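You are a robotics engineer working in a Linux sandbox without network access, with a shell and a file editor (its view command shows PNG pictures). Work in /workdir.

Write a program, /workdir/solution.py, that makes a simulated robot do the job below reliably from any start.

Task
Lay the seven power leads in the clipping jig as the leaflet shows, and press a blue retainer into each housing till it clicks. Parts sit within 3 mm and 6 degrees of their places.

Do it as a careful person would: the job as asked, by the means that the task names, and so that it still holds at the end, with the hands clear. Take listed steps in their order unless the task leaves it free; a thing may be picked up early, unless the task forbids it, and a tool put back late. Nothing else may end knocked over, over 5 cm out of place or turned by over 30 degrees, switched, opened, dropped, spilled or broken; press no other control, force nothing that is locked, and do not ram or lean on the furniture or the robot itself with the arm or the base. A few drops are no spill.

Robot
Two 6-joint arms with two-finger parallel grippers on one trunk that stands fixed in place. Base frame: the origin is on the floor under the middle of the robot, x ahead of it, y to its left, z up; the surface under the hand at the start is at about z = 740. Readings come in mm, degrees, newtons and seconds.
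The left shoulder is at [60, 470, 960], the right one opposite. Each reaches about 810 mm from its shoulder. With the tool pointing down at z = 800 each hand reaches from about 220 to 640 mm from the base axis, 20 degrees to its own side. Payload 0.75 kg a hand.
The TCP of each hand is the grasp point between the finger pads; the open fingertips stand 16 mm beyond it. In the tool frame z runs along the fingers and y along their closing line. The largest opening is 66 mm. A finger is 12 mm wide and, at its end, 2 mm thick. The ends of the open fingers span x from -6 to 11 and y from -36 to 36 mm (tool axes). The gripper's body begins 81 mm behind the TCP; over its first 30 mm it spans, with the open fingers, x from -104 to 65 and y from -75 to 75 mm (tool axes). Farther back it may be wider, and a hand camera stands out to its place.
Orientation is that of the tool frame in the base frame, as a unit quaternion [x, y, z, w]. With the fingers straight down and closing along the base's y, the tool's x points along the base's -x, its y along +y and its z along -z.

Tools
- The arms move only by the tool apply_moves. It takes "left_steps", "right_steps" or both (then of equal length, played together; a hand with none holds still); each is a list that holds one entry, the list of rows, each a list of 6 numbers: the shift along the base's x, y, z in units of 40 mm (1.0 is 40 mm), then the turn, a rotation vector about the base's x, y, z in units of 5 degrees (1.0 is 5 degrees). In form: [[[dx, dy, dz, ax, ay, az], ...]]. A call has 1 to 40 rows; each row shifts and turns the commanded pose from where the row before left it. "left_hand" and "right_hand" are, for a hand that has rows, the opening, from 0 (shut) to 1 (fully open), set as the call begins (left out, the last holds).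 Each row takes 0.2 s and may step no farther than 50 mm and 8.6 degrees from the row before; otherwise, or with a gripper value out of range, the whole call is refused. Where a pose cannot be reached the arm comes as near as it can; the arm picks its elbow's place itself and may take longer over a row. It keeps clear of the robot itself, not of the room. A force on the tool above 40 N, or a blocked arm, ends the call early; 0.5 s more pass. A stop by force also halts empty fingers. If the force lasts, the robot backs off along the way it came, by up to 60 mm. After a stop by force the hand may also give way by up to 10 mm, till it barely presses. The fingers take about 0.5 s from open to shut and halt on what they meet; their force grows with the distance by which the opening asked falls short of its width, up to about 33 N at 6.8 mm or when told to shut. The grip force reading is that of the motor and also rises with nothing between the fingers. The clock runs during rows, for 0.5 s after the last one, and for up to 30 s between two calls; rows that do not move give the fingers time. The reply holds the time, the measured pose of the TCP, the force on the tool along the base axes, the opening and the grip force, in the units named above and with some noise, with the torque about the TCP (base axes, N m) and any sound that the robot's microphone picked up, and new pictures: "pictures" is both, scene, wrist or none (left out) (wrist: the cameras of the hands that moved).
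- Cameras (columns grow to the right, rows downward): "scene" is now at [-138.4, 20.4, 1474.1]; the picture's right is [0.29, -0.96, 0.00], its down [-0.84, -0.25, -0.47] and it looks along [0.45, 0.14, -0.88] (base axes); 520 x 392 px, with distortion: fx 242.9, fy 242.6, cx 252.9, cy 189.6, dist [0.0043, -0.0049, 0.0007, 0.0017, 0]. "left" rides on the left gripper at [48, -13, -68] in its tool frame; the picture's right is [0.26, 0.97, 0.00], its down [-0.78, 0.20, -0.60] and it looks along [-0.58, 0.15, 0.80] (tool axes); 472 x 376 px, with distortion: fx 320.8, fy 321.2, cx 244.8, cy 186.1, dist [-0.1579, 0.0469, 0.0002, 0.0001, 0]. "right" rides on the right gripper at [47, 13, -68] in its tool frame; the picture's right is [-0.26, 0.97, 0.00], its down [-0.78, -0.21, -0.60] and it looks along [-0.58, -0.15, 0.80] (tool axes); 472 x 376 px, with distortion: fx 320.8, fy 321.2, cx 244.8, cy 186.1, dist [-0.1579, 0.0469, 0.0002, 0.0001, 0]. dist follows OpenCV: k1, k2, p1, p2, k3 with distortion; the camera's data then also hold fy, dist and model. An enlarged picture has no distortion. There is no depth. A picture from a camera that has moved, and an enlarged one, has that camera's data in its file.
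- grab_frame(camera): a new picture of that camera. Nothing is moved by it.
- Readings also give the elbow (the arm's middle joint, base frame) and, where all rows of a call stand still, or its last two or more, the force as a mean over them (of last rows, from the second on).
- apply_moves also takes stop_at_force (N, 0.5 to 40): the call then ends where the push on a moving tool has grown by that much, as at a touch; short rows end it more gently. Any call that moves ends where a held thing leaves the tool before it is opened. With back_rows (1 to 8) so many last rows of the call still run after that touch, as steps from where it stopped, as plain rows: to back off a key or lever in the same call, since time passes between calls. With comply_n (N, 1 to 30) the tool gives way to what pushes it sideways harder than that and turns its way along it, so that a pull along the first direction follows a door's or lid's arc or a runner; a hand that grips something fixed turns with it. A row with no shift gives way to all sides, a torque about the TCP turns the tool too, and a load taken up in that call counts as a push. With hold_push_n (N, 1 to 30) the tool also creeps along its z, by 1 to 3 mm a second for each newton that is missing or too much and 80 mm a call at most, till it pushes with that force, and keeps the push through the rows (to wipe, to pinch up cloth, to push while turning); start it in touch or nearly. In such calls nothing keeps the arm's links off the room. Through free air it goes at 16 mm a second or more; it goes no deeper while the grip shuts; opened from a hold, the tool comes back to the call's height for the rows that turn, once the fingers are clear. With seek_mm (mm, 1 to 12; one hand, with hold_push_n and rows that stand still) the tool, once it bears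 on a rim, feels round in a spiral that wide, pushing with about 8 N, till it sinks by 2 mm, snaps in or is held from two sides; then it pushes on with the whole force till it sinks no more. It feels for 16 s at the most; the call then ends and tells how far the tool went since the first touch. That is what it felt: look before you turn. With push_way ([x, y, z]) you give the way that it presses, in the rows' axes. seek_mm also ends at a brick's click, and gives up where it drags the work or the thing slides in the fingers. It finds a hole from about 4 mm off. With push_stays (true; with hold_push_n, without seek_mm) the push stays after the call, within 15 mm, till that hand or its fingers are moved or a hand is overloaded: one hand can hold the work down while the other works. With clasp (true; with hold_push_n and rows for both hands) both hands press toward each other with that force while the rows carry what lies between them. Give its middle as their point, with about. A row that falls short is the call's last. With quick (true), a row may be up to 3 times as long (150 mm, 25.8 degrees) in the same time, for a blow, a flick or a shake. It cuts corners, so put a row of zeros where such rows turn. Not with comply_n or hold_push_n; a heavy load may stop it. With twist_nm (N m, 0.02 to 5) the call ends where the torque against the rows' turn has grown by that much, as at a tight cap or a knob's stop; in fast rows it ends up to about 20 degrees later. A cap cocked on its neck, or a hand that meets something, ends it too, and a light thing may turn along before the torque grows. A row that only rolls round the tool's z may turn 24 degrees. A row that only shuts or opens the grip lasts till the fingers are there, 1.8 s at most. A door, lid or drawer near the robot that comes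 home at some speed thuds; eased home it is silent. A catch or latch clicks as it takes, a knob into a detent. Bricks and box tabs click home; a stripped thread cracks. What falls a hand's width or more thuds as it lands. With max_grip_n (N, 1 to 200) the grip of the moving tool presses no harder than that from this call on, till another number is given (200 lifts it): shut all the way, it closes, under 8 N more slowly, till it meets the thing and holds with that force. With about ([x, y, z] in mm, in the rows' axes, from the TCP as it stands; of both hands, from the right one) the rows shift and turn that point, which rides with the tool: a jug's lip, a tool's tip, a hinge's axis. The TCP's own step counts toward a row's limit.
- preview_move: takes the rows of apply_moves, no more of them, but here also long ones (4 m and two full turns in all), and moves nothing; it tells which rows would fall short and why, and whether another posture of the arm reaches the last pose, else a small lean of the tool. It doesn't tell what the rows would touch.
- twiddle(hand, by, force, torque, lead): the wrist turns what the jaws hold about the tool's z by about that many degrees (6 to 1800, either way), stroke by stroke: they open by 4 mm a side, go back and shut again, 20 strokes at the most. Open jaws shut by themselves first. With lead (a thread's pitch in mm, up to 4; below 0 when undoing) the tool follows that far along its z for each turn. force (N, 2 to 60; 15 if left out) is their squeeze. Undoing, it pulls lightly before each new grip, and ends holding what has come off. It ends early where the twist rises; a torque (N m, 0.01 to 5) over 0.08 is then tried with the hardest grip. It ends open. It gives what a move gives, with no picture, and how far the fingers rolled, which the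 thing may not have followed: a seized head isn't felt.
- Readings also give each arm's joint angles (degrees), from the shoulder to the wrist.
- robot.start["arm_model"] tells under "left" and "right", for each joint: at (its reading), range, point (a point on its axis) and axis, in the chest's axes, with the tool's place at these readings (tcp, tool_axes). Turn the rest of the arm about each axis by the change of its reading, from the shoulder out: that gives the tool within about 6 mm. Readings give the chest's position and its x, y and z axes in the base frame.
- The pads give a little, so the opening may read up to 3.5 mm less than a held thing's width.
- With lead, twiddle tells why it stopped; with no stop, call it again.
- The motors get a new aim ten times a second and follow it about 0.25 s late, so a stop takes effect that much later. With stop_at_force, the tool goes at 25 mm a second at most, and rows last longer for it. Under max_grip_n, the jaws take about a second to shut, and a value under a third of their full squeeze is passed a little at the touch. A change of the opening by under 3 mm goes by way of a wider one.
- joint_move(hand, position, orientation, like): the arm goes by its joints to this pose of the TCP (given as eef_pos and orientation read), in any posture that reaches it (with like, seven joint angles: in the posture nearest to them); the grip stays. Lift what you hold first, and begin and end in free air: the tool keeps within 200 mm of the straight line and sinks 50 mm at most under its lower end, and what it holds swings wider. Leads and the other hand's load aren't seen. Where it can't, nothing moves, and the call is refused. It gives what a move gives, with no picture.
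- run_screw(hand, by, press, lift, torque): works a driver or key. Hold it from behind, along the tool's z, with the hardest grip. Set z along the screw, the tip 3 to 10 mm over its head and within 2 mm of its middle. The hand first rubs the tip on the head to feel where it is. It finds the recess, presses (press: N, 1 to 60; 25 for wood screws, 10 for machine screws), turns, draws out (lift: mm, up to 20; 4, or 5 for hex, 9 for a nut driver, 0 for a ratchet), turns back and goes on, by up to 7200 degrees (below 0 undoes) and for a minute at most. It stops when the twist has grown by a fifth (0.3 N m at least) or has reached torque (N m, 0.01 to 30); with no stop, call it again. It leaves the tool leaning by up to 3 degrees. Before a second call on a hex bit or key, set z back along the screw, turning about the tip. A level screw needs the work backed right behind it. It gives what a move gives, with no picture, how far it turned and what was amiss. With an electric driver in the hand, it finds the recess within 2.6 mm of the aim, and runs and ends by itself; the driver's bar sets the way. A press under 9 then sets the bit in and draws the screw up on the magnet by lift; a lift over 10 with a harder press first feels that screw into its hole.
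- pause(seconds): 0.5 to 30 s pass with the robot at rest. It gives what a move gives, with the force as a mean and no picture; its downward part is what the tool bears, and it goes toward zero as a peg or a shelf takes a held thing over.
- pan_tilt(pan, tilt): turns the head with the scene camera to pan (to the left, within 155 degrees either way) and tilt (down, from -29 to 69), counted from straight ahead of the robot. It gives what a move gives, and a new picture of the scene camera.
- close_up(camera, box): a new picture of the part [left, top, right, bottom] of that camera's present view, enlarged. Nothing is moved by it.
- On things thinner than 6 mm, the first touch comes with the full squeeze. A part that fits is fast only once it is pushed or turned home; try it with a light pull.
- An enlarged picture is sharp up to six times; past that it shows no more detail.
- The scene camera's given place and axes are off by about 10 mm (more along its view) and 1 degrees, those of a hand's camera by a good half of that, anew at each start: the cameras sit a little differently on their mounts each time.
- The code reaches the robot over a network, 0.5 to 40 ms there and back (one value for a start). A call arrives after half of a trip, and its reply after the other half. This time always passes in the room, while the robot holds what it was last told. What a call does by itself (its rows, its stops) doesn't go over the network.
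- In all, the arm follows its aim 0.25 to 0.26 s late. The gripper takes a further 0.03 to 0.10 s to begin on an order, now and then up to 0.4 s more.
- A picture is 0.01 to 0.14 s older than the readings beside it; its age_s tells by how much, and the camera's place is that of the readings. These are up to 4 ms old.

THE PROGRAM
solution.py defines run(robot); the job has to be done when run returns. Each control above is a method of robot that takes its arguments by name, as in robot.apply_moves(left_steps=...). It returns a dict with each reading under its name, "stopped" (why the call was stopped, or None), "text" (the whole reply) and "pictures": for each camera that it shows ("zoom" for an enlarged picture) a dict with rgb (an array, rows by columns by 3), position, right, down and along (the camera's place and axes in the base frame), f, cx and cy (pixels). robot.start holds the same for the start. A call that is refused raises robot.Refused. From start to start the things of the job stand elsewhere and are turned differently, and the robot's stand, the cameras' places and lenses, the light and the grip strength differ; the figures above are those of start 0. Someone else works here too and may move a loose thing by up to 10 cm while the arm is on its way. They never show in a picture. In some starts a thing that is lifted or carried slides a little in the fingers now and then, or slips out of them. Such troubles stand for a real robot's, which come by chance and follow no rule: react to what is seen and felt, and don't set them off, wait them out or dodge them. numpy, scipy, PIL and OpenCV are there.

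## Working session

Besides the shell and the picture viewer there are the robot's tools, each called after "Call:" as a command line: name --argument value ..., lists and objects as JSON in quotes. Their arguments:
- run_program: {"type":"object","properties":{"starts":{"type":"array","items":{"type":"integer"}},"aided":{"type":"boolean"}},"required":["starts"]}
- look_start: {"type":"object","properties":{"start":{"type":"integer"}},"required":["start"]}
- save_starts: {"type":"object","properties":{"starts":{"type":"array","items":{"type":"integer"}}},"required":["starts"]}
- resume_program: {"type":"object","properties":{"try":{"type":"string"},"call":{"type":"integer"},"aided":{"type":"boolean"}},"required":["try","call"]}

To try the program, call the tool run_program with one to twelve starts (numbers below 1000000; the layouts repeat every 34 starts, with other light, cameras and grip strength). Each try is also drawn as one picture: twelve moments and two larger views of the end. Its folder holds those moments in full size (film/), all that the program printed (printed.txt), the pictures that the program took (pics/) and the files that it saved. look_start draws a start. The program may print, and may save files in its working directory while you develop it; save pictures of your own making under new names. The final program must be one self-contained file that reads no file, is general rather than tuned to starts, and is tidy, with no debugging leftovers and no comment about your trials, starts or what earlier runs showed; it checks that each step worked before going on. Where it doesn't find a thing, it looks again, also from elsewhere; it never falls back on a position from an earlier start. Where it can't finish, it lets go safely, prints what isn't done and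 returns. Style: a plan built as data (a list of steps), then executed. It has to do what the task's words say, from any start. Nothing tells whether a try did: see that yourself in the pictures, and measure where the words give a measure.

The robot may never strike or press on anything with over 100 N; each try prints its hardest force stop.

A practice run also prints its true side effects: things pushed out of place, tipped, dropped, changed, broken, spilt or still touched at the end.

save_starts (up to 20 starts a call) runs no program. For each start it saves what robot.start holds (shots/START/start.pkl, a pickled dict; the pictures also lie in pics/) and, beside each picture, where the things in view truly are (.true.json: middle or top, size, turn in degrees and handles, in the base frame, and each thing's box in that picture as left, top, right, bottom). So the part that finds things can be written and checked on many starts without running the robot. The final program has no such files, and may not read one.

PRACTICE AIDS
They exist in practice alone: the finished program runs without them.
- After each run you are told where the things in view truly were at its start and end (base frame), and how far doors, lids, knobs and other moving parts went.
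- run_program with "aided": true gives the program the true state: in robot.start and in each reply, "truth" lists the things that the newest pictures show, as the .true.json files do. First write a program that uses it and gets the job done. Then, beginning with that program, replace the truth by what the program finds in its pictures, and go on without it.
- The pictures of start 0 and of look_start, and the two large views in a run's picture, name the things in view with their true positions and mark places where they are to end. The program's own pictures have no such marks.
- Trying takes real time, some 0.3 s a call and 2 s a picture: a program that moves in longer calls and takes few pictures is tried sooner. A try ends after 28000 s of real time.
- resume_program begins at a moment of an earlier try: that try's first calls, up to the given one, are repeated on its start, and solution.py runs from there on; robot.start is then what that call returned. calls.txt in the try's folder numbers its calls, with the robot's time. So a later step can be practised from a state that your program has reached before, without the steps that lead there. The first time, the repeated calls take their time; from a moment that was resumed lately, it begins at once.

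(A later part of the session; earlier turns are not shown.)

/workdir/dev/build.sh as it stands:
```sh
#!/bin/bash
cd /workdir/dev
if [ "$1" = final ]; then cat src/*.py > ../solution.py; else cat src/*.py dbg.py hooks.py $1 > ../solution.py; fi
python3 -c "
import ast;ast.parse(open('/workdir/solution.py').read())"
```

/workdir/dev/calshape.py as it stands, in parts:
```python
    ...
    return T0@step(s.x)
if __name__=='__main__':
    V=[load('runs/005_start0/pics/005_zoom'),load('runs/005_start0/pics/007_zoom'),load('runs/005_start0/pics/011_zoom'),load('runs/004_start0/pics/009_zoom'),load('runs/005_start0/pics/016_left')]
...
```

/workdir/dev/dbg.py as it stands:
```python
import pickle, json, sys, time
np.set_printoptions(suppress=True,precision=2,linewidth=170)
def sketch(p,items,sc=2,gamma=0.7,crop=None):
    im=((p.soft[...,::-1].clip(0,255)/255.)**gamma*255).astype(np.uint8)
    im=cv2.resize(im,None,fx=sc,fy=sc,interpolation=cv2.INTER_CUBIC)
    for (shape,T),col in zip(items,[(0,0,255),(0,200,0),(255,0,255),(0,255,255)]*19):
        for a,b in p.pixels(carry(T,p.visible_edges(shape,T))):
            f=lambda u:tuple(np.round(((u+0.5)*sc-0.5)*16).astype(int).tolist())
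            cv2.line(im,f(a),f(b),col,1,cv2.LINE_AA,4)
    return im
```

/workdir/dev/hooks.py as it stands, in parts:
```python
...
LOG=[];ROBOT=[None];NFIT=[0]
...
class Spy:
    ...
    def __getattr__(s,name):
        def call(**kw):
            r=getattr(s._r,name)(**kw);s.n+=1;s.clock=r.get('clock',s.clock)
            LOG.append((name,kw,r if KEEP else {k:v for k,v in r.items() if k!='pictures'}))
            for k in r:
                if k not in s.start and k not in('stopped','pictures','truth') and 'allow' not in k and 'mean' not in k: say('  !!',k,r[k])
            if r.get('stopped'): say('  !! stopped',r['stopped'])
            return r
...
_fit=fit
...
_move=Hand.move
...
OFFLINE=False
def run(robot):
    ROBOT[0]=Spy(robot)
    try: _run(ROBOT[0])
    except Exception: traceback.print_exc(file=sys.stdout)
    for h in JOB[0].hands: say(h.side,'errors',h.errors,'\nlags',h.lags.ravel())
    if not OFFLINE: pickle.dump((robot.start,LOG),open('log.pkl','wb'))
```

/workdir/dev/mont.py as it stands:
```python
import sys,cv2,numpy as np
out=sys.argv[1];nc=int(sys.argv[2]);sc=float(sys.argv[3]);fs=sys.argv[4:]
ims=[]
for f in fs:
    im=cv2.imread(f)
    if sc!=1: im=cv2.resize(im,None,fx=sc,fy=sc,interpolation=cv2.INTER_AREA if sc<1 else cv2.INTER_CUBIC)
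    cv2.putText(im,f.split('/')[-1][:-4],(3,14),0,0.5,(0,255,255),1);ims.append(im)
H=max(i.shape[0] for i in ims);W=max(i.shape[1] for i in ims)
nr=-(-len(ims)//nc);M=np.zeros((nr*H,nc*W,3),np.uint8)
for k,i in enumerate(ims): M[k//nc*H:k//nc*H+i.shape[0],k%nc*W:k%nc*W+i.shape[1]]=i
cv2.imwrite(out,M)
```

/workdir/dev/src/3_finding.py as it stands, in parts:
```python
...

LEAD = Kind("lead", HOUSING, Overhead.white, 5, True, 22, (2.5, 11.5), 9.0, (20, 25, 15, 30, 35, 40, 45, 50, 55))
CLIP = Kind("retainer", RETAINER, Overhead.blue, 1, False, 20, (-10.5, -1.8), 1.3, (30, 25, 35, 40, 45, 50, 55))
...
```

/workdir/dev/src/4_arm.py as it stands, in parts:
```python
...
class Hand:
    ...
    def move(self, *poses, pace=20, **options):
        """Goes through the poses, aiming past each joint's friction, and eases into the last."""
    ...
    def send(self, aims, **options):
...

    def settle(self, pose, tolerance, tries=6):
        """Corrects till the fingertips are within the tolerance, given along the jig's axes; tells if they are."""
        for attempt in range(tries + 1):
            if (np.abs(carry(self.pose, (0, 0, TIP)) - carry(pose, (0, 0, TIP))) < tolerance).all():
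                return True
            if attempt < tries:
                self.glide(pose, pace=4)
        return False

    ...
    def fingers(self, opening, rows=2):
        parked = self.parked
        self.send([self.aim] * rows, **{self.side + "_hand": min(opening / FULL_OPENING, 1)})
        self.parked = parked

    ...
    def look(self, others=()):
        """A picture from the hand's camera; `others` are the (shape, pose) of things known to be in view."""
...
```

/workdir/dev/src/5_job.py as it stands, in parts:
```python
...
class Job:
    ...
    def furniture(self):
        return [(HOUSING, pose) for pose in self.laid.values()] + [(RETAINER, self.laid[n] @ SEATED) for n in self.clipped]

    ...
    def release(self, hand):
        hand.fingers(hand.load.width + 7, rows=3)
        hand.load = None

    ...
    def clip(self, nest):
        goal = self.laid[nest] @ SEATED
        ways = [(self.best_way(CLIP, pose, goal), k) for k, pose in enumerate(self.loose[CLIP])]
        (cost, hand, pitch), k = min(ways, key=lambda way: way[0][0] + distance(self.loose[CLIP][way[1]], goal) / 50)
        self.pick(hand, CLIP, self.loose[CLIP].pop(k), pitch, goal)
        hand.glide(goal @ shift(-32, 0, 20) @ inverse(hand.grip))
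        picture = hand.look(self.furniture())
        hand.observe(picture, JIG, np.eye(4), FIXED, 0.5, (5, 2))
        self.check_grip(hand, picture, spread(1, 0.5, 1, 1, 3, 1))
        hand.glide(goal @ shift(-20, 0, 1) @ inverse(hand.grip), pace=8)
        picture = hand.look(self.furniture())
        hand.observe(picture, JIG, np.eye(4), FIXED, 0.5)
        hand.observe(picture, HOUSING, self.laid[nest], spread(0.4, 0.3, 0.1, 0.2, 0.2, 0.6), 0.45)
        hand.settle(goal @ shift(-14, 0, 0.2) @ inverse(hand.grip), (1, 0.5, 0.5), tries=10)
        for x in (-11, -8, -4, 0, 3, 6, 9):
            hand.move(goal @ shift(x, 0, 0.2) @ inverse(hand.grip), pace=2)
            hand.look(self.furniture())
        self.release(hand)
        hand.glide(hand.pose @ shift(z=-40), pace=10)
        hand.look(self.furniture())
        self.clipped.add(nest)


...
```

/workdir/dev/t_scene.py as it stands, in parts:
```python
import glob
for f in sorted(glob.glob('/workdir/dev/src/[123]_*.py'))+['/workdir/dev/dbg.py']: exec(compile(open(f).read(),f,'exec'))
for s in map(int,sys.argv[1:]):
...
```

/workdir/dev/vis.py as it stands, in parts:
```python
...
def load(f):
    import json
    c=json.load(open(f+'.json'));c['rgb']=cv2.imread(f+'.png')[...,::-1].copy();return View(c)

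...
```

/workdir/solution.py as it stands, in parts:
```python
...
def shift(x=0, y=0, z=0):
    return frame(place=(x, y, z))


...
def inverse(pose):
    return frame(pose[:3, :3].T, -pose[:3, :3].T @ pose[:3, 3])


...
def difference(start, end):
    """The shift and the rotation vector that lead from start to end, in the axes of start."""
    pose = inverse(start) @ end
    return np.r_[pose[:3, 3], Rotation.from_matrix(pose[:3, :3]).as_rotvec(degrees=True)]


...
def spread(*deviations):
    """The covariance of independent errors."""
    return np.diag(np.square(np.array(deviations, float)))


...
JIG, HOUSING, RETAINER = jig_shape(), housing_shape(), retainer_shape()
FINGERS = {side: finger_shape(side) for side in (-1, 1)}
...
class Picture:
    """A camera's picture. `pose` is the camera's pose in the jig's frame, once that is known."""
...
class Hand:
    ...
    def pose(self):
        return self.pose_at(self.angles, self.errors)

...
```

```bash
cd /workdir; cat runs/013_start5/printed.txt | cut -c1-210 | head -150
```

```text
   0.0 survey call 0
   4.7   !! 4.62 times; it has an f, cx and cy of its own 
   4.7   !! 4.62 times; it has an f, cx and cy of its own 
   4.7   !! 4.64 times; it has an f, cx and cy of its own 
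   4.7   !! 4.64 times; it has an f, cx and cy of its own 
   4.7   !! 4.66 times; it has an f, cx and cy of its own 
   4.7   !! 4.66 times; it has an f, cx and cy of its own 
   4.7    fit#1 call 9 jig sup 0.82/1109 d [-7.28 -1.79 -4.04  0.17  0.35 -0.88] chi 1.1
   4.7    fit#2 call 9 jig sup 0.82/1107 d [ 0.26  0.1  -0.48  0.17  0.43  0.15] chi 0.6
   4.7    sight lead 0.97(-53,256,9) 0.96(-119,186,0) 0.94(-170,262,32) 0.94(-90,-178,-9) 0.91(-112,-305,-4) 0.77(12,-192,21) 0.72(97,-237,21)
   4.7    sight retainer 0.74(-242,-107,4) 0.74(-241,-147,4) 0.73(-244,-67,0) 0.73(-240,-185,-6) 0.73(-245,-27,6) 0.72(-246,13,0) 0.69(-247,52,13)
   4.7 calibrate right call 9
   4.7   !! taken 
   4.7    fit#3 call 10 fingers sup 1.00/40 d [ 5.64 -0.09 -0.86 -0.04  0.15  0.02] chi 1.0
  11.5   !! taken 
  11.5    fit#4 call 13 jig sup 0.83/571 d [ 6.61 28.14 21.42  3.4  -1.81 -0.17] chi 1.4
  14.1   !! taken 
  14.1    fit#5 call 16 jig sup 0.75/329 d [-2.63  2.69 -3.53 -0.34 -0.06  0.21] chi 2.6
  16.6   !! taken 
  16.6    fit#6 call 19 jig sup 0.81/344 d [-6.84  3.31 -3.37  0.36  0.55  0.64] chi 2.1
  18.6   !! taken 
  18.6    fit#7 call 22 jig sup 0.80/370 d [ 0.47 -0.92 -0.2  -0.05 -0.02 -0.01] chi 0.8
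  18.6 calibrate left call 22
  20.3   mv r tip [-136.1  -99.2   74.8] err [-0.99 -0.05 -5.2 ] F [ 2.  4. -4.] w 66.0
  22.6   !! taken 
  22.6    fit#8 call 25 fingers sup 1.00/40 d [-7.76  7.69 10.4   0.07  0.1  -0.04] chi 2.5
  25.3   !! taken 
  25.3    fit#9 call 28 jig sup 0.80/901 d [ 5.21 21.4  -0.75 -0.54  1.57  6.02] chi 2.2
  28.0   !! taken 
  28.0    fit#10 call 31 jig sup 0.86/603 d [-1.06 -2.45  0.01  0.02  0.03 -0.31] chi 1.1
  31.1   !! taken 
  31.1    fit#11 call 34 jig sup 0.89/838 d [-1.99 -3.42  0.82 -0.64 -0.1  -0.49] chi 1.1
  33.4   !! taken 
  33.4    fit#12 call 37 jig sup 0.87/579 d [-0.66 -0.53 -0.36 -0.02  0.05 -0.06] chi 0.5
  33.4 lay 1 call 37
  33.4 pick left lead [-119.  186.   -6.    0.] 20 [-36.  40.   0.   0.] call 37
  35.2   mv l tip [-119.5  102.1   81.7] err [ 0.69 -0.78  1.72] F [-1.  0. -5.] w 66.0
  37.9   mv l tip [-127.4  186.2   48.2] err [0.27 0.02 1.3 ] F [ 1. -0.  4.] w 53.0
  37.9   !! taken 
  37.9    sight lead 0.87(-119,187,0)
  37.9    fit#13 call 41 hou sup 0.82/130 d [ 0.28  0.67 -0.7   0.15  0.09 -0.16] chi 0.9
  37.9    seen [-118.25  187.51   -6.06    0.09    0.06   -0.16]
  39.6   mv l tip [-120.8  187.6   27.4] err [-1.    0.08 -0.72] F [-5.  2.  3.] w 31.0
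  41.4   mv l tip [-112.5  187.2    6.2] err [-1.26 -0.25  0.63] F [-5.  2.  3.] w 31.0
  42.1   mv l tip [-109.8  187.8    5.8] err [1.4  0.31 1.22] F [-2. -0.  4.] w 31.0
  42.8   mv l tip [-110.7  187.3    3.6] err [ 0.54 -0.16 -0.99] F [-2.  1.  3.] w 31.0
  43.6   mv l tip [-111.3  187.2    6.1] err [-0.06 -0.27  1.49] F [ 1. -0. -6.] w 31.0
  44.3   mv l tip [-111.3  187.2    4.8] err [-0.09 -0.32  0.22] F [-3.  2.  2.] w 31.0
  44.3   !! taken 
  44.3    fit#14 call 48 hou sup 0.88/135 d [ 0.17  0.29 -0.78 -0.02  0.03 -0.03] chi 1.1
  44.3    seen [-118.    187.47   -6.15   -0.02    0.03   -0.2 ]
  45.2   mv l tip [-110.7  188.     3.3] err [ 0.33  0.54 -1.21] F [-1.  1.  3.] w 31.0
  46.0   mv l tip [-111.4  187.     3.8] err [-0.43 -0.49 -0.66] F [ 1. -0. -6.] w 31.0
  49.4   mv l tip [-111.6  187.1   41.1] err [0.17 0.7  0.38] F [-0. -0. -5.] w 20.9 held [-117.8  188.2   30.4    0.2   -0.    -0.1]
  49.4   !! taken 
  49.4    fit#15 call 53 hou sup 0.90/90 d [ 0.1  -0.86 -0.34 -0.51 -0.31 -0.58] chi 0.6
  52.6   mv l tip [-39.7  40.1  37.7] err [-1.35  0.32 -3.26] F [-7.  7.  1.] w 20.9 held [-45.9  40.4  26.8   0.3   0.4  -0.5]
  52.6   !! taken 
  52.6    fit#16 call 55 jig sup 0.92/655 d [ 0.12  0.45 -0.67  0.09 -0.02  0.05] chi 0.6
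  52.6    fit#17 call 55 hou sup 0.82/90 d [-0.16 -0.04  0.09 -0.21  0.11  0.38] chi 0.5
  54.9   mv l tip [-36.5  40.2  22.1] err [-2.3   0.42 -0.8 ] F [-6.  5.  2.] w 20.9 held [-42.9  40.4  11.2  -0.1   0.4   0. ]
  56.0   mv l tip [-30.4  40.8  19.1] err [ 0.27  1.03 -0.85] F [-8.  5.  2.] w 20.9 held [-36.7  41.1   8.1   0.2  -0.    0. ]
  56.8   mv l tip [-30.6  39.9  20. ] err [0.09 0.09 0.04] F [ 4. -2. -4.] w 20.9 held [-36.9  40.1   9.1   0.2   0.2   0. ]
  58.1   mv l tip [-30.7  40.1  11.4] err [-0.24  0.33  0.5 ] F [-1.  1.  5.] w 20.9 held [-37.   40.3   0.5  -0.1  -0.2   0.2]
  58.1   !! taken 
  58.1 release left call 60
  60.4   !! stops so far 1, the hardest at 40 N
  60.4   !! stopped in row 4 (left hand) the force on the tool passed its limit at 40 N (the readings are from after the stop); the commanded pose is now the measured one
  60.4   !! stopped stopped in row 4 (left hand): the force on the tool passed its limit at 40 N (the readings are from after the stop); the commanded pose is now the measured one
Traceback (most recent call last):
  File "solution.py", line 1008, in run
    try: _run(ROBOT[0])
         ~~~~^^^^^^^^^^
  File "solution.py", line 943, in run
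    getattr(job, action)(*arguments)
    ~~~~~~~~~~~~~~~~~~~~^^^^^^^^^^^^
  File "solution.py", line 989, in g
    return f(s,*a,**k)
  File "solution.py", line 907, in lay
    hand.glide(hand.pose @ shift(z=-40), pace=10)
    ~~~~~~~~~~^^^^^^^^^^^^^^^^^^^^^^^^^^^^^^^^^^^
  File "solution.py", line 633, in glide
    wanted, ways = self.move(*poses, pace=pace)
                   ~~~~~~~~~^^^^^^^^^^^^^^^^^^^
  File "solution.py", line 980, in move
    out=_move(s,*poses,**k)
  File "solution.py", line 617, in move
    self.send(aims, **options)
    ~~~~~~~~~^^^^^^^^^^^^^^^^^
  File "solution.py", line 629, in send
    raise Setback(f"the {self.side} hand was stopped: {self.reply['stopped']}")
<run_path>.Setback: the left hand was stopped: stopped in row 4 (left hand): the force on the tool passed its limit at 40 N (the readings are from after the stop); the commanded pose is now the measured one
  60.4 left errors [ 0.17 -3.84  0.11  0.04 -0.02 -0.15 -0.41  0.1   0.32  0.1  -0.99  5.02  0.1   0.09  0.31  0.17  3.32 -0.27 -0.89  0.06 -0.68  0.38] 
lags [-0.14  0.24  0.42  1.77 -0.04  0.71 -0.25 -0.1  -0.16  0.09  0.02  0.43]
  60.4 right errors [ 3.02 -5.75 -0.18 -0.01 -0.04 -0.54 -1.25 -0.06  0.16  1.93  3.2  -2.76 -0.09 -0.01 -0.03 -0.39  1.37  0.33  2.21  0.14 -0.47 -0.21] 
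lags [-0.2   0.2   0.48  2.16 -0.12  0.57  0.07  0.26 -0.01  0.24 -0.18 -0.07]
```

```bash
cd /workdir; R=runs/013_start5; ls $R/pics | tail -4; python3 - <<'E'
import pickle
s,L=pickle.load(open('/workdir/runs/013_start5/log.pkl','rb'))
for n,k,r in L[-4:]:
    print(n,{a:(b if 'steps' not in a else [[round(x,2) for x in row] for row in b[0]]) for a,b in k.items()})
    print('   ',{a:b for a,b in r.items() if a.startswith('left') and 'joint' not in a and 'elbow' not in a})
E
python3 dev/mont.py /tmp/a.png 3 0.55 $R/fit014.jpg $R/fit015.jpg $R/fit016.jpg; python3 dev/mont.py /tmp/b.png 2 1.2 $R/pics/060_left.png $(ls $R/film/* | tail -1); python3 dev/mont.py /tmp/c.png 1 1 /tmp/a.png /tmp/b.png; ls $R/film
```

```text
063_left.json
063_left.png
069_left.json
069_left.png
apply_moves {'left_steps': [[-0.17, 0.13, -0.48, 0.25, 0.33, 0.06], [0.0, -0.0, -0.06, -0.01, -0.01, -0.0], [0.0, -0.0, -0.06, -0.01, -0.01, -0.0], [0.0, -0.0, -0.06, -0.01, -0.01, -0.0]]}
    {'left_eef_pos': [525.1, 187.5, 774.7], 'left_orientation': [-0.05, 0.985, 0.001, 0.163], 'left_force': [-1.0, 1.2, 5.1], 'left_torque': [0.07, 0.11, 0.09], 'left_gripper_width': 20.9, 'left_grasp_force': 29.2}
grab_frame {'camera': 'left'}
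    {}
apply_moves {'left_steps': [[0.0, 0.0, 0.0, 0.0, 0.0, 0.0], [0.0, 0.0, 0.0, 0.0, 0.0, 0.0], [0.0, 0.0, 0.0, 0.0, 0.0, 0.0]], 'left_hand': 0.4393939393939394}
    {'left_eef_pos': [523.7, 187.0, 771.5], 'left_orientation': [-0.05, 0.986, 0.003, 0.162], 'left_force': [3.7, -3.0, 3.8], 'left_mean force': [1.25, -0.47, 2.7], 'left_torque': [0.42, 0.21, 0.19], 'left_gripper_width': 31.9, 'left_grasp_force': 17.6}
apply_moves {'left_steps': [[-0.07, -0.05, 0.48, -0.11, -0.15, -0.01], [-0.09, 0.0, 0.23, -0.0, 0.0, -0.0], [-0.09, 0.0, 0.23, -0.0, 0.0, -0.0], [-0.05, 0.0, 0.13, -0.0, 0.0, 0.0], [-0.03, 0.0, 0.07, -0.0, 0.0, 0.0], [-0.01, 0.01, 0.03, 0.0, -0.0, 0.0], [-0.0, -0.01, 0.01, -0.0, -0.0, -0.01]]}
    {'left_eef_pos': [523.5, 187.1, 771.7], 'left_orientation': [-0.049, 0.986, 0.0, 0.162], 'left_force': [0.9, 0.4, -4.8], 'left_torque': [0.43, -0.05, 0.15], 'left_gripper_width': 31.9, 'left_grasp_force': 18.2}
00_0s.png
01_5s.png
02_11s.png
03_16s.png
04_23s.png
05_28s.png
06_33s.png
07_40s.png
08_45s.png
09_53s.png
10_58s.png
11_60s.png
```

View /tmp/c.png

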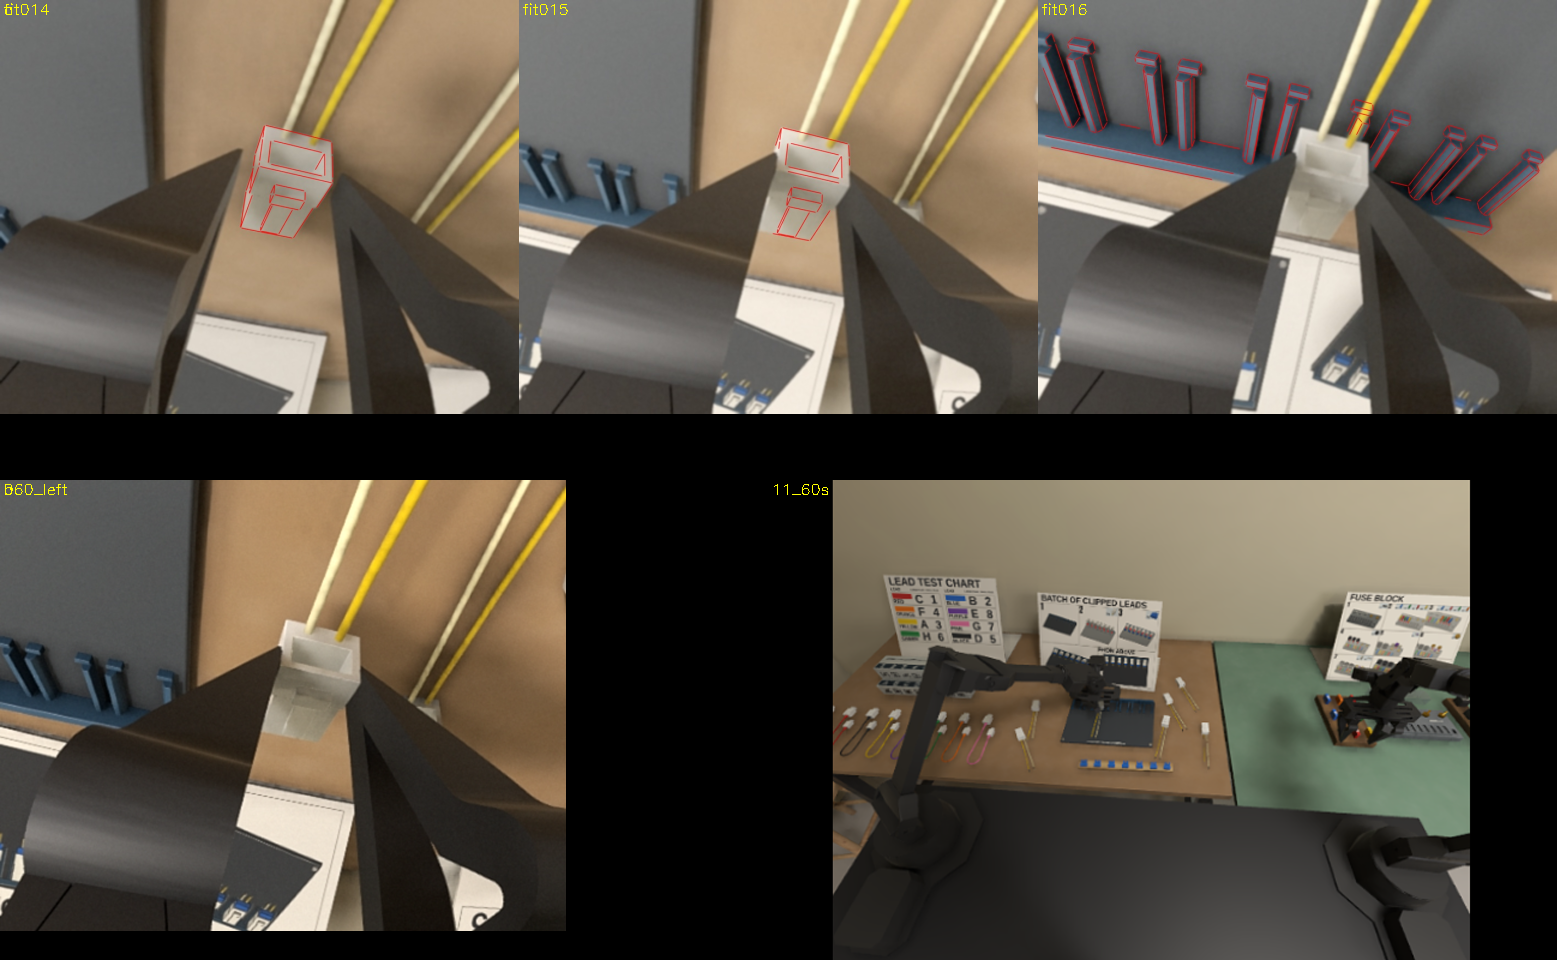

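```bash
cd /workdir; cat > dev/replay.py <<'E'
"""python3 dev/replay.py RUN [upto-call] : reruns the current sources against a run's recorded replies"""
import glob,sys,os
src=''.join(open(f).read() for f in sorted(glob.glob('/workdir/dev/src/*.py'))+['/workdir/dev/dbg.py','/workdir/dev/hooks.py'])
def setup(run_dir,own=False):
    g={'__name__':'sol'}
    text=open(run_dir+'/solution.py').read() if own else src
    open('/tmp/sol.py','w').write(text);exec(compile(text,'/tmp/sol.py','exec'),g);g['OFFLINE']=True
    return g
class Done(BaseException): pass
def play(run_dir,upto=10**9,own=False,quiet=False,patch=None):
    g=setup(run_dir,own)
    if patch: patch(g)
    start,log=g['pickle'].load(open(run_dir+'/log.pkl','rb'))
    class Fake:
        Refused=type('Refused',(Exception,),{})
        def __init__(s): s.start=start;s.i=0
        def __getattr__(s,n):
            def call(**k):
                if s.i>=min(upto,len(log)) or log[s.i][0]!=n: raise Done
                s.i+=1;return log[s.i-1][2]
            return call
    if quiet: g['say']=lambda *a:None
    try: g['run'](Fake())
    except Done: pass
    return g,g['JOB'][0],log
if __name__=='__main__': play(sys.argv[1],int(sys.argv[2]) if len(sys.argv)>2 else 10**9)
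E
cat > /tmp/t.py <<'E'
import sys;sys.path.insert(0,'/workdir/dev');import replay
g,job,log=replay.play('runs/013_start5',60,quiet=True);globals().update({k:v for k,v in g.items() if k[:2]!='__'})
h=job.hands[0]
p=Picture(log[59][2]['pictures']['left']);p.pose=h.pose@h.eye
p.screens=[(FINGERS[s],inverse(h.eye)@shift(y=s*h.opening/2)) for s in(-1,1)]
f=_fit(p,HOUSING,inverse(h.eye)@h.grip,spread(1,1,1,2,3,2));p.screens.append((HOUSING,f.pose))
j=_fit(p,JIG,inverse(p.pose),spread(1,1,1,.3,.3,.3))
print(f.change,j.change,difference(j.pose,f.pose))
cv2.imwrite('/tmp/a.png',np.hstack([sketch(p,[],3)[150:750,400:1150],sketch(p,[(HOUSING,f.pose),(JIG,j.pose)],3)[150:750,400:1150]]))
E
python3 /tmp/t.py
```

```text
[ 0.03 -0.11 -0.01 -0.06 -0.23  0.26] [-0.13  0.06  0.41  0.   -0.01  0.  ] [-36.84  40.13   0.07  -0.17  -0.41   0.43]
```

View /tmp/a.png

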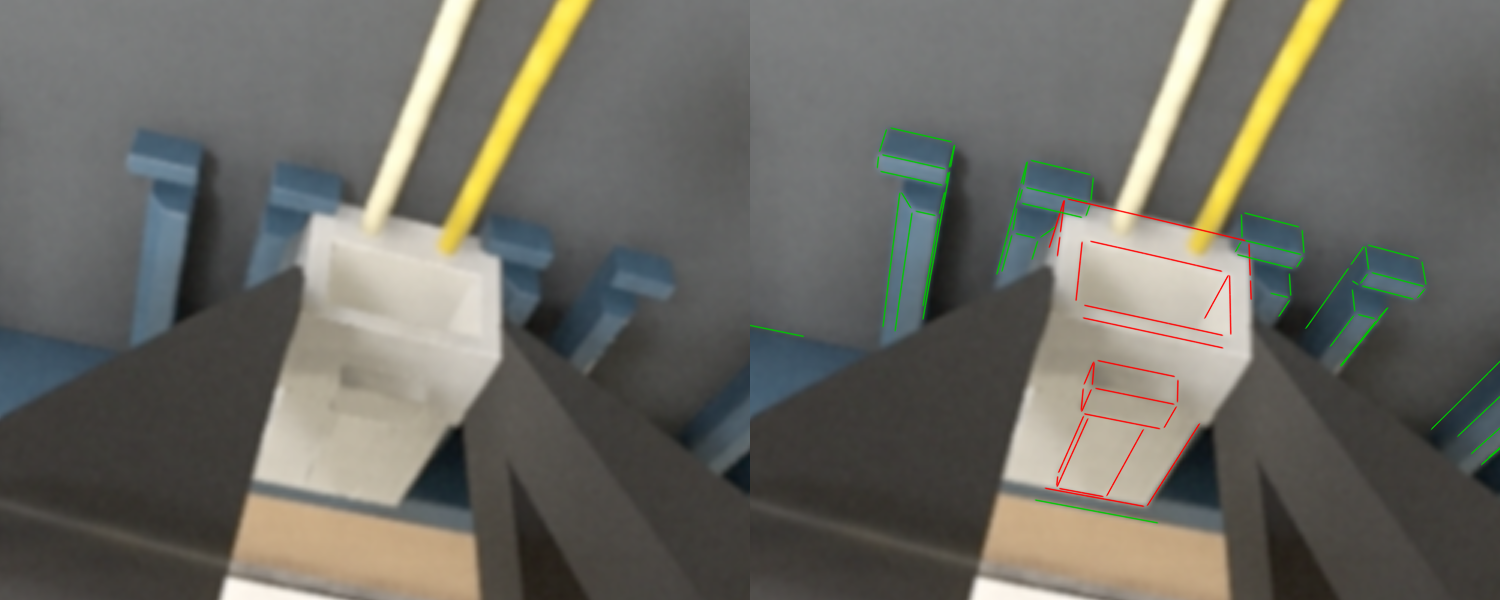

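```bash
cd /workdir/dev; python3 - <<'E'
def sub(f,a,b):
    s=open(f).read();assert a in s,(f,a);open(f,'w').write(s.replace(a,b))
sub('src/3_finding.py','(2.5, 11.5), 9.0,','(2.5, 11.5), 10.0,')
sub('src/4_arm.py','''    def settle(self''','''    def relax(self):
        """Aims at the middle of each joint's friction, so that the hand neither presses nor creeps."""
        self.send([self.angles - self.lags.mean(1)])

    def settle(self''')
sub('src/5_job.py','''        hand.fingers(hand.load.width + 7, rows=3)
''','''        hand.relax()
        hand.fingers(hand.load.width + 14, rows=3)
''')
sub('src/5_job.py','''            hand.move(goal @ shift(x, 0, 0.2) @ inverse(hand.grip), pace=2)
            hand.look(self.furniture())
''','''            hand.move(goal @ shift(x, 0, 0.2) @ inverse(hand.grip), pace=2)
            if x in (-8, 0, 9): hand.look(self.furniture())
''')
sub('hooks.py',"and 'mean' not in k:","and 'mean' not in k and 'times' not in k and k!='taken':")
sub('hooks.py',"    out=_move(s,*poses,**k)\n","    q0,a0=s.angles,s.aim;out=_move(s,*poses,**k);MOVES.append((s.side,ROBOT[0].clock,q0,a0,out[0],out[1],s.angles,s.aim,k.get('pace',20),sys._getframe(1).f_code.co_name))\n")
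sub('hooks.py',"LOG=[];","MOVES=[];LOG=[];")
sub('hooks.py',"open('log.pkl','wb'))","open('log.pkl','wb'));pickle.dump(MOVES,open('moves.pkl','wb'))")
sub('hooks.py',"    if not OFFLINE: pickle","    print('\\n'*700)\n    if not OFFLINE: pickle")
E
./build.sh
```

```text
(no output)
```

Call:
run_program --starts '[5]'

```text
start 5: the program ran to its end; ended at 155 s after 153 calls; force stops 0; side effects: none; picture: runs/014_start5/film.png
truly, at the start (base frame, mm): power lead middle [445.0, 333.0, 750.0], turned -90.0 degrees; power lead middle [393.0, 411.0, 750.0], turned -57.0 degrees; power lead middle [511.0, 403.0, 750.0], turned -80.0 degrees; power lead middle [473.0, -34.0, 750.0], turned -99.0 degrees; power lead middle [575.0, -44.0, 750.0], turned -66.0 degrees; power lead middle [659.0, -88.0, 750.0], turned -64.0 degrees; power lead middle [452.0, -160.0, 750.0], turned -91.0 degrees; power lead retainer middle [311.0, 197.0, 754.0], turned -85.0 degrees; power lead retainer middle [312.0, 158.0, 754.0], turned -89.0 degrees; power lead retainer middle [313.0, 117.0, 754.0], turned -85.0 degrees; power lead retainer middle [314.0, 78.0, 754.0], turned -88.0 degrees; power lead retainer middle [315.0, 37.0, 754.0], turned -85.0 degrees; power lead retainer middle [317.0, -3.0, 754.0], turned -86.0 degrees; power lead retainer middle [318.0, -41.0, 754.0], turned -94.0 degrees; pink lead small plug middle [401.0, 514.0, 746.0], turned -90.0 degrees; pink lead large plug middle [450.0, 544.0, 747.0], turned -90.0 degrees
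truly, at the end (base frame, mm): power lead middle [527.0, 185.0, 758.0], turned -90.0 degrees; power lead middle [393.0, 411.0, 750.0], turned -57.0 degrees; power lead middle [527.0, 225.0, 758.0], turned -90.0 degrees; power lead middle [473.0, -34.0, 750.0], turned -99.0 degrees; power lead middle [575.0, -44.0, 750.0], turned -66.0 degrees; power lead middle [659.0, -88.0, 750.0], turned -64.0 degrees; power lead middle [452.0, -160.0, 750.0], turned -91.0 degrees; power lead retainer middle [522.0, 185.0, 758.0], turned -90.0 degrees; power lead retainer middle [522.0, 225.0, 758.0], turned -90.0 degrees; power lead retainer middle [313.0, 118.0, 754.0], turned -85.0 degrees; power lead retainer middle [314.0, 78.0, 754.0], turned -88.0 degrees; power lead retainer middle [315.0, 38.0, 754.0], turned -85.0 degrees; power lead retainer middle [317.0, -2.0, 754.0], turned -86.0 degrees; power lead retainer middle [318.0, -40.0, 754.0], turned -94.0 degrees; leaflet middle [733.0, 210.0, 873.0], turned -94.0 degrees; retainer rest middle [314.0, 79.0, 745.0], turned -88.0 degrees
  mv l tip [-57.7  80.3   9. ] err [-0.86  0.52 -0.99] F [ 4. -3. -6.] w 19.0 held [-51.4  80.5   5.5   0.3   0.1   0.1]
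 143.1   mv l tip [-57.   80.2  10.1] err [-0.1   0.49  0.15] F [ 5. -4. -6.] w 19.0 held [-50.6  80.5   6.6   0.1   0.2  -0.4]
 144.0   mv l tip [-53.8  79.4  10.7] err [ 0.07 -0.38  0.76] F [-7.  4.  2.] w 19.0 held [-47.4  79.6   7.3   0.1  -0.1  -0.1]
 145.0   mv l tip [-52.2  78.8  10.6] err [-1.34 -0.98  0.65] F [-7.  5.  3.] w 19.0 held [-45.8  79.    7.2   0.2  -0.2  -0.3]
 146.2   mv l tip [-46.8  79.6  10.9] err [ 0.06 -0.11  0.96] F [-6.  4.  3.] w 19.0 held [-40.4  79.9   7.5   0.2  -0.3  -0.3]
 147.3   mv l tip [-42.8  79.3  11.3] err [ 0.11 -0.48  1.31] F [-7.  5.  3.] w 19.0 held [-36.4  79.5   7.8   0.1  -0.3  -0.1]
 148.3   !! heard snap
 148.3   mv l tip [-41.6  79.6   9.8] err [-1.76 -0.16 -0.1 ] F [-9.  6.  4.] w 19.0 held [-35.3  79.9   6.4   0.3  -0.1  -0. ]
 149.4   mv l tip [-41.2  79.5   8.8] err [-4.35 -0.22 -1.13] F [-15.   8.   8.] w 19.0 held [-34.9  79.8   5.4   0.4   0.2   0.3]
 150.8   mv l tip [-41.1  79.5   8.8] err [-7.24 -0.23 -1.11] F [-22.  12.  13.] w 19.0 held [-34.8  79.8   5.3   0.6   0.5   0.1]
 150.8 release left call 149
 151.5   !! heard pop
 155.0   mv l tip [-61.1  79.4  45. ] err [ 0.11 -0.04  1.57] F [ 5. -4. -6.] w 33.8
 155.0 left errors [-0.74 -4.16  0.35  0.01  0.03 -0.11 -0.39  0.32  0.17  0.3  -0.9   4.77  0.24  0.1   0.24  0.05  3.47 -0.   -0.83  0.16 -0.57  0.39] 
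lags [-0.08  0.23  0.46  1.92 -0.13  0.55 -0.47 -0.59  0.08  0.24  0.34  0.45]
 155.0 right errors [ -5.49 -12.45  -1.11  -0.02  -0.11  -0.48  -0.99   0.36  -0.25   0.65   1.83  -2.35  -0.11  -0.08   0.46  -1.85   3.17   2.54   4.96   0.97  -1.72  -0.19] 
lags [-0.2   0.2   0.47  2.15 -0.18  0.44  0.06  0.25  0.09  0.29 -0.18 -0.07]
```

```bash
cd /workdir; grep -v '^$' runs/014_start5/printed.txt | sed -n '/release/,$p' | awk '/clip 1/{p=1} p||/release|seen|!!/' | cut -c1-190 | head -80
```

```text
  54.4 release left call 55
  59.6    seen [-37.13  40.07   0.3    0.24  -0.16  -0.06]
  64.2    seen [-52.51 256.28  -6.04   0.09   0.06   9.82]
  70.2    seen [-52.43 256.42  -6.07  -0.03  -0.07   9.64]
  82.0 release left call 80
  87.4    seen [-36.62  80.11   0.37   0.6   -0.17  -2.01]
  87.4 clip 1 call 85
  87.4 pick left retainer [-247.   52.    4.   13.] 30 [-36.  40.   6.   0.] call 85
  89.4   mv l tip [-43.4  76.2  80.6] err [ 0.23 -1.25  0.61] F [-0. -0. -5.] w 44.9
  92.6   mv l tip [-276.2   44.6   48.6] err [-1.29 -0.55  1.96] F [-1.  0.  4.] w 52.9
  92.6    sight retainer 0.80(-245,11,4) 0.54(-246,51,15) 0.52(-244,-30,0)
  92.6    fit#27 call 89 ret sup 0.90/84 d [ 2.28  0.24 -2.77  0.03 -0.04 -9.53] chi 2.0
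  92.6    fit#28 call 89 ret sup 0.83/84 d [ 0.34 -0.03 -0.48  0.03  0.06  0.26] chi 0.4
  92.6    seen [-246.97   50.03    3.98    0.01    0.      5.73]
  94.2   mv l tip [-265.8   48.4   30.6] err [-0.43  0.21  1.2 ] F [-0. -1.  3.] w 28.9
  96.2   mv l tip [-251.3   47.4    9.5] err [ 1.64 -2.02  0.84] F [-3.  4.  3.] w 28.9
  96.9   mv l tip [-253.2   49.2    8.5] err [-0.23 -0.27  0.79] F [ 1. -2.  2.] w 28.9
  96.9    fit#29 call 93 ret sup 0.84/81 d [ 0.93  0.05 -0.31 -0.01  0.08 -0.  ] chi 0.8
  96.9    seen [-246.51   50.06    3.95   -0.03    0.1     5.7 ]
  97.7   mv l tip [-253.    50.2    7.8] err [-0.49  0.78  0.09] F [-2.  4.  3.] w 28.9
 101.0   mv l tip [-251.9   50.3   36.3] err [ 0.6  -0.07  2.59] F [ 2. -3. -6.] w 19.0 held [-245.9   50.    32.6   -0.2   -0.1    6.1]
 101.0    fit#30 call 97 ret sup 0.89/46 d [-0.59  0.61  1.21  0.   -1.88  1.15] chi 0.9
 104.1   mv l tip [-75.6  40.3  26.7] err [-1.91 -0.04 -2.28] F [-5.  5.  2.] w 19.0 held [-70.4  40.   24.    0.2   0.2   0.1]
 104.1    fit#31 call 99 jig sup 0.93/414 d [-0.29 -0.98  0.79 -0.06 -0.06 -0.12] chi 0.9
 104.1    fit#32 call 99 ret sup 0.80/46 d [-0.14 -0.03 -0.22  0.3   1.2  -0.15] chi 0.6
 106.4   mv l tip [-62.2  41.3   8.3] err [-0.58  0.92 -1.82] F [-5.  4.  3.] w 19.0 held [-57.1  41.    5.4   0.6   0.5  -0. ]
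 106.4    fit#33 call 101 jig sup 0.93/302 d [-0.03  0.11 -0.1   0.04  0.01 -0.03] chi 0.5
 106.4    fit#34 call 101 hou sup 0.85/40 d [-0.1   0.24  0.01 -0.02 -0.    0.07] chi 0.8
 106.4    seen [-36.58  40.21   0.    -0.02  -0.01   0.07]
 107.4   mv l tip [-55.8  40.2   7.9] err [-0.14 -0.23 -1.38] F [-5.  5.  3.] w 19.0 held [-50.7  39.7   5.1   0.    0.2  -0.4]
 108.1   mv l tip [-56.2  39.3   8.4] err [-0.57 -1.14 -0.86] F [ 3. -2. -6.] w 19.0 held [-51.1  38.8   5.6   0.    0.   -0.2]
 108.9   mv l tip [-56.3  39.3   8.8] err [-0.67 -1.13 -0.49] F [ 6. -6. -6.] w 19.0 held [-51.2  38.9   6.    0.    0.   -0.1]
 109.6   mv l tip [-55.8  40.4   9.1] err [-0.19  0.01 -0.25] F [ 6. -6. -4.] w 19.0 held [-50.7  40.    6.3  -0.2  -0.3   0.1]
 110.6   mv l tip [-52.4  41.2   9.9] err [0.26 0.85 0.62] F [-6.  6.  2.] w 19.0 held [-47.2  40.8   7.1  -0.1  -0.1  -0.2]
 111.5   mv l tip [-49.7  41.1   9.4] err [-0.09  0.75  0.15] F [-6.  4.  2.] w 19.0 held [-44.6  40.7   6.7  -0.1  -0.1  -0.2]
 112.7   mv l tip [-44.9  40.3   9.3] err [ 0.73 -0.09 -0.04] F [-6.  5.  4.] w 19.0 held [-39.8  39.9   6.5   0.   -0.1  -0.1]
 113.6   mv l tip [-42.2  39.6   9.4] err [-0.53 -0.77  0.08] F [-7.  5.  3.] w 19.0 held [-37.   39.2   6.6  -0.   -0.1  -0.2]
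 114.6   !! heard snap
 114.6   mv l tip [-41.6  39.5   9. ] err [-2.95 -0.85 -0.33] F [-13.   8.   8.] w 19.0 held [-36.5  39.2   6.1   0.1   0.2   0.2]
 115.9   mv l tip [-41.5  39.3   8.8] err [-5.89 -1.07 -0.49] F [-16.   8.   7.] w 19.0 held [-36.4  39.    6.    0.2   0.4   0.4]
 117.5   mv l tip [-41.2  39.3   8.8] err [-8.51 -1.14 -0.52] F [-24.  12.  13.] w 19.0 held [-36.   39.    5.9   0.6   0.7   0.7]
 117.5 release left call 115
 121.3   mv l tip [-58.4  37.7  45.1] err [ 2.28 -0.75  1.25] F [ 7. -5. -5.] w 33.8
 121.3 clip 2 call 119
 121.3 pick left retainer [-246.   13.    4.    0.] 30 [-36.  80.   6.   0.] call 119
 123.0   mv l tip [-58.3  37.3  80.6] err [ 0.06 -0.47  0.58] F [ 1. -1. -5.] w 33.8
 125.8   mv l tip [-274.    14.7   47.8] err [0.68 1.39 1.16] F [ 0. -2.  3.] w 52.9
 125.8    sight retainer 0.76(-243,-29,0) 0.59(-244,12,4)
 125.8    fit#35 call 123 ret sup 0.94/84 d [ 1.05  0.1  -2.05  0.05 -0.04 -2.75] chi 0.8
 125.8    fit#36 call 123 ret sup 0.88/84 d [ 0.61  0.1  -0.73  0.07  0.04 -0.06] chi 0.7
 125.8    seen [-244.91   11.97    3.96    0.02   -0.02    1.18]
 127.5   mv l tip [-263.4   12.3   30.6] err [-0.02  0.73  1.27] F [-3.  3.  2.] w 28.9
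 129.5   mv l tip [-250.7   12.3    9.9] err [0.2  0.46 1.27] F [-3.  4.  3.] w 28.9
 130.2   mv l tip [-251.    12.4    7.9] err [-0.09  0.52  0.22] F [-3.  5.  3.] w 28.9
 130.2    fit#37 call 127 ret sup 0.84/81 d [ 0.52  0.3  -0.3   0.    0.13  0.31] chi 0.7
 130.2    seen [-244.54   12.03    3.92   -0.02    0.11    1.46]
 133.5   mv l tip [-250.6   10.2   35.6] err [ 0.53 -1.62  1.76] F [ 3. -6. -6.] w 19.0 held [-244.    10.4   31.8   -0.4   -0.     1.3]
 133.5    fit#38 call 130 ret sup 0.84/45 d [-0.16  0.25  0.22  0.33  0.65  0.04] chi 0.3
 136.8   mv l tip [-75.6  83.3  28.3] err [-0.63  3.52 -1.6 ] F [-5.  4.  2.] w 19.0 held [-69.1  83.6  24.7   0.4   0.1   0.3]
 136.8    fit#39 call 132 jig sup 0.95/299 d [ 0.2  -0.71  1.45 -0.1  -0.14 -0.12] chi 1.3
 136.8    fit#40 call 132 ret sup 0.89/45 d [-0.03 -0.01  0.24  0.15 -1.02 -0.24] chi 0.5
 139.1   mv l tip [-62.8  79.8  10.6] err [ 0.03  0.09 -0.09] F [-5.  4.  3.] w 19.0 held [-56.5  80.1   7.2   0.2   0.1  -0. ]
 139.1    fit#41 call 134 jig sup 0.94/204 d [-0.26 -0.15  0.18  0.04 -0.01  0.  ] chi 1.0
 139.1    fit#42 call 134 hou sup 0.78/40 d [ 0.03  0.04  0.02 -0.    0.01 -0.13] chi 0.3
 139.1    seen [-36.47  80.03   0.01  -0.01   0.01  -0.12]
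 140.2   mv l tip [-56.4  79.5   8.9] err [ 0.42 -0.27 -1.07] F [-5.  3.  3.] w 19.0 held [-50.1  79.7   5.4  -0.    0.1   0.1]
 140.9   mv l tip [-56.7  79.7   8.5] err [ 0.21 -0.02 -1.47] F [ 6. -4. -6.] w 19.0 held [-50.3  80.    5.   -0.2   0.    0.3]
 141.6   mv l tip [-57.   79.7   9. ] err [-0.14 -0.02 -0.9 ] F [ 6. -4. -6.] w 19.0 held [-50.6  80.    5.6  -0.1   0.    0.2]
 142.4   mv l tip [-57.7  80.3   9. ] err [-0.86  0.52 -0.99] F [ 4. -3. -6.] w 19.0 held [-51.4  80.5   5.5   0.3   0.1   0.1]
 143.1   mv l tip [-57.   80.2  10.1] err [-0.1   0.49  0.15] F [ 5. -4. -6.] w 19.0 held [-50.6  80.5   6.6   0.1   0.2  -0.4]
 144.0   mv l tip [-53.8  79.4  10.7] err [ 0.07 -0.38  0.76] F [-7.  4.  2.] w 19.0 held [-47.4  79.6   7.3   0.1  -0.1  -0.1]
 145.0   mv l tip [-52.2  78.8  10.6] err [-1.34 -0.98  0.65] F [-7.  5.  3.] w 19.0 held [-45.8  79.    7.2   0.2  -0.2  -0.3]
 146.2   mv l tip [-46.8  79.6  10.9] err [ 0.06 -0.11  0.96] F [-6.  4.  3.] w 19.0 held [-40.4  79.9   7.5   0.2  -0.3  -0.3]
 147.3   mv l tip [-42.8  79.3  11.3] err [ 0.11 -0.48  1.31] F [-7.  5.  3.] w 19.0 held [-36.4  79.5   7.8   0.1  -0.3  -0.1]
 148.3   !! heard snap
 148.3   mv l tip [-41.6  79.6   9.8] err [-1.76 -0.16 -0.1 ] F [-9.  6.  4.] w 19.0 held [-35.3  79.9   6.4   0.3  -0.1  -0. ]
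 149.4   mv l tip [-41.2  79.5   8.8] err [-4.35 -0.22 -1.13] F [-15.   8.   8.] w 19.0 held [-34.9  79.8   5.4   0.4   0.2   0.3]
 150.8   mv l tip [-41.1  79.5   8.8] err [-7.24 -0.23 -1.11] F [-22.  12.  13.] w 19.0 held [-34.8  79.8   5.3   0.6   0.5   0.1]
 150.8 release left call 149
 151.5   !! heard pop
```

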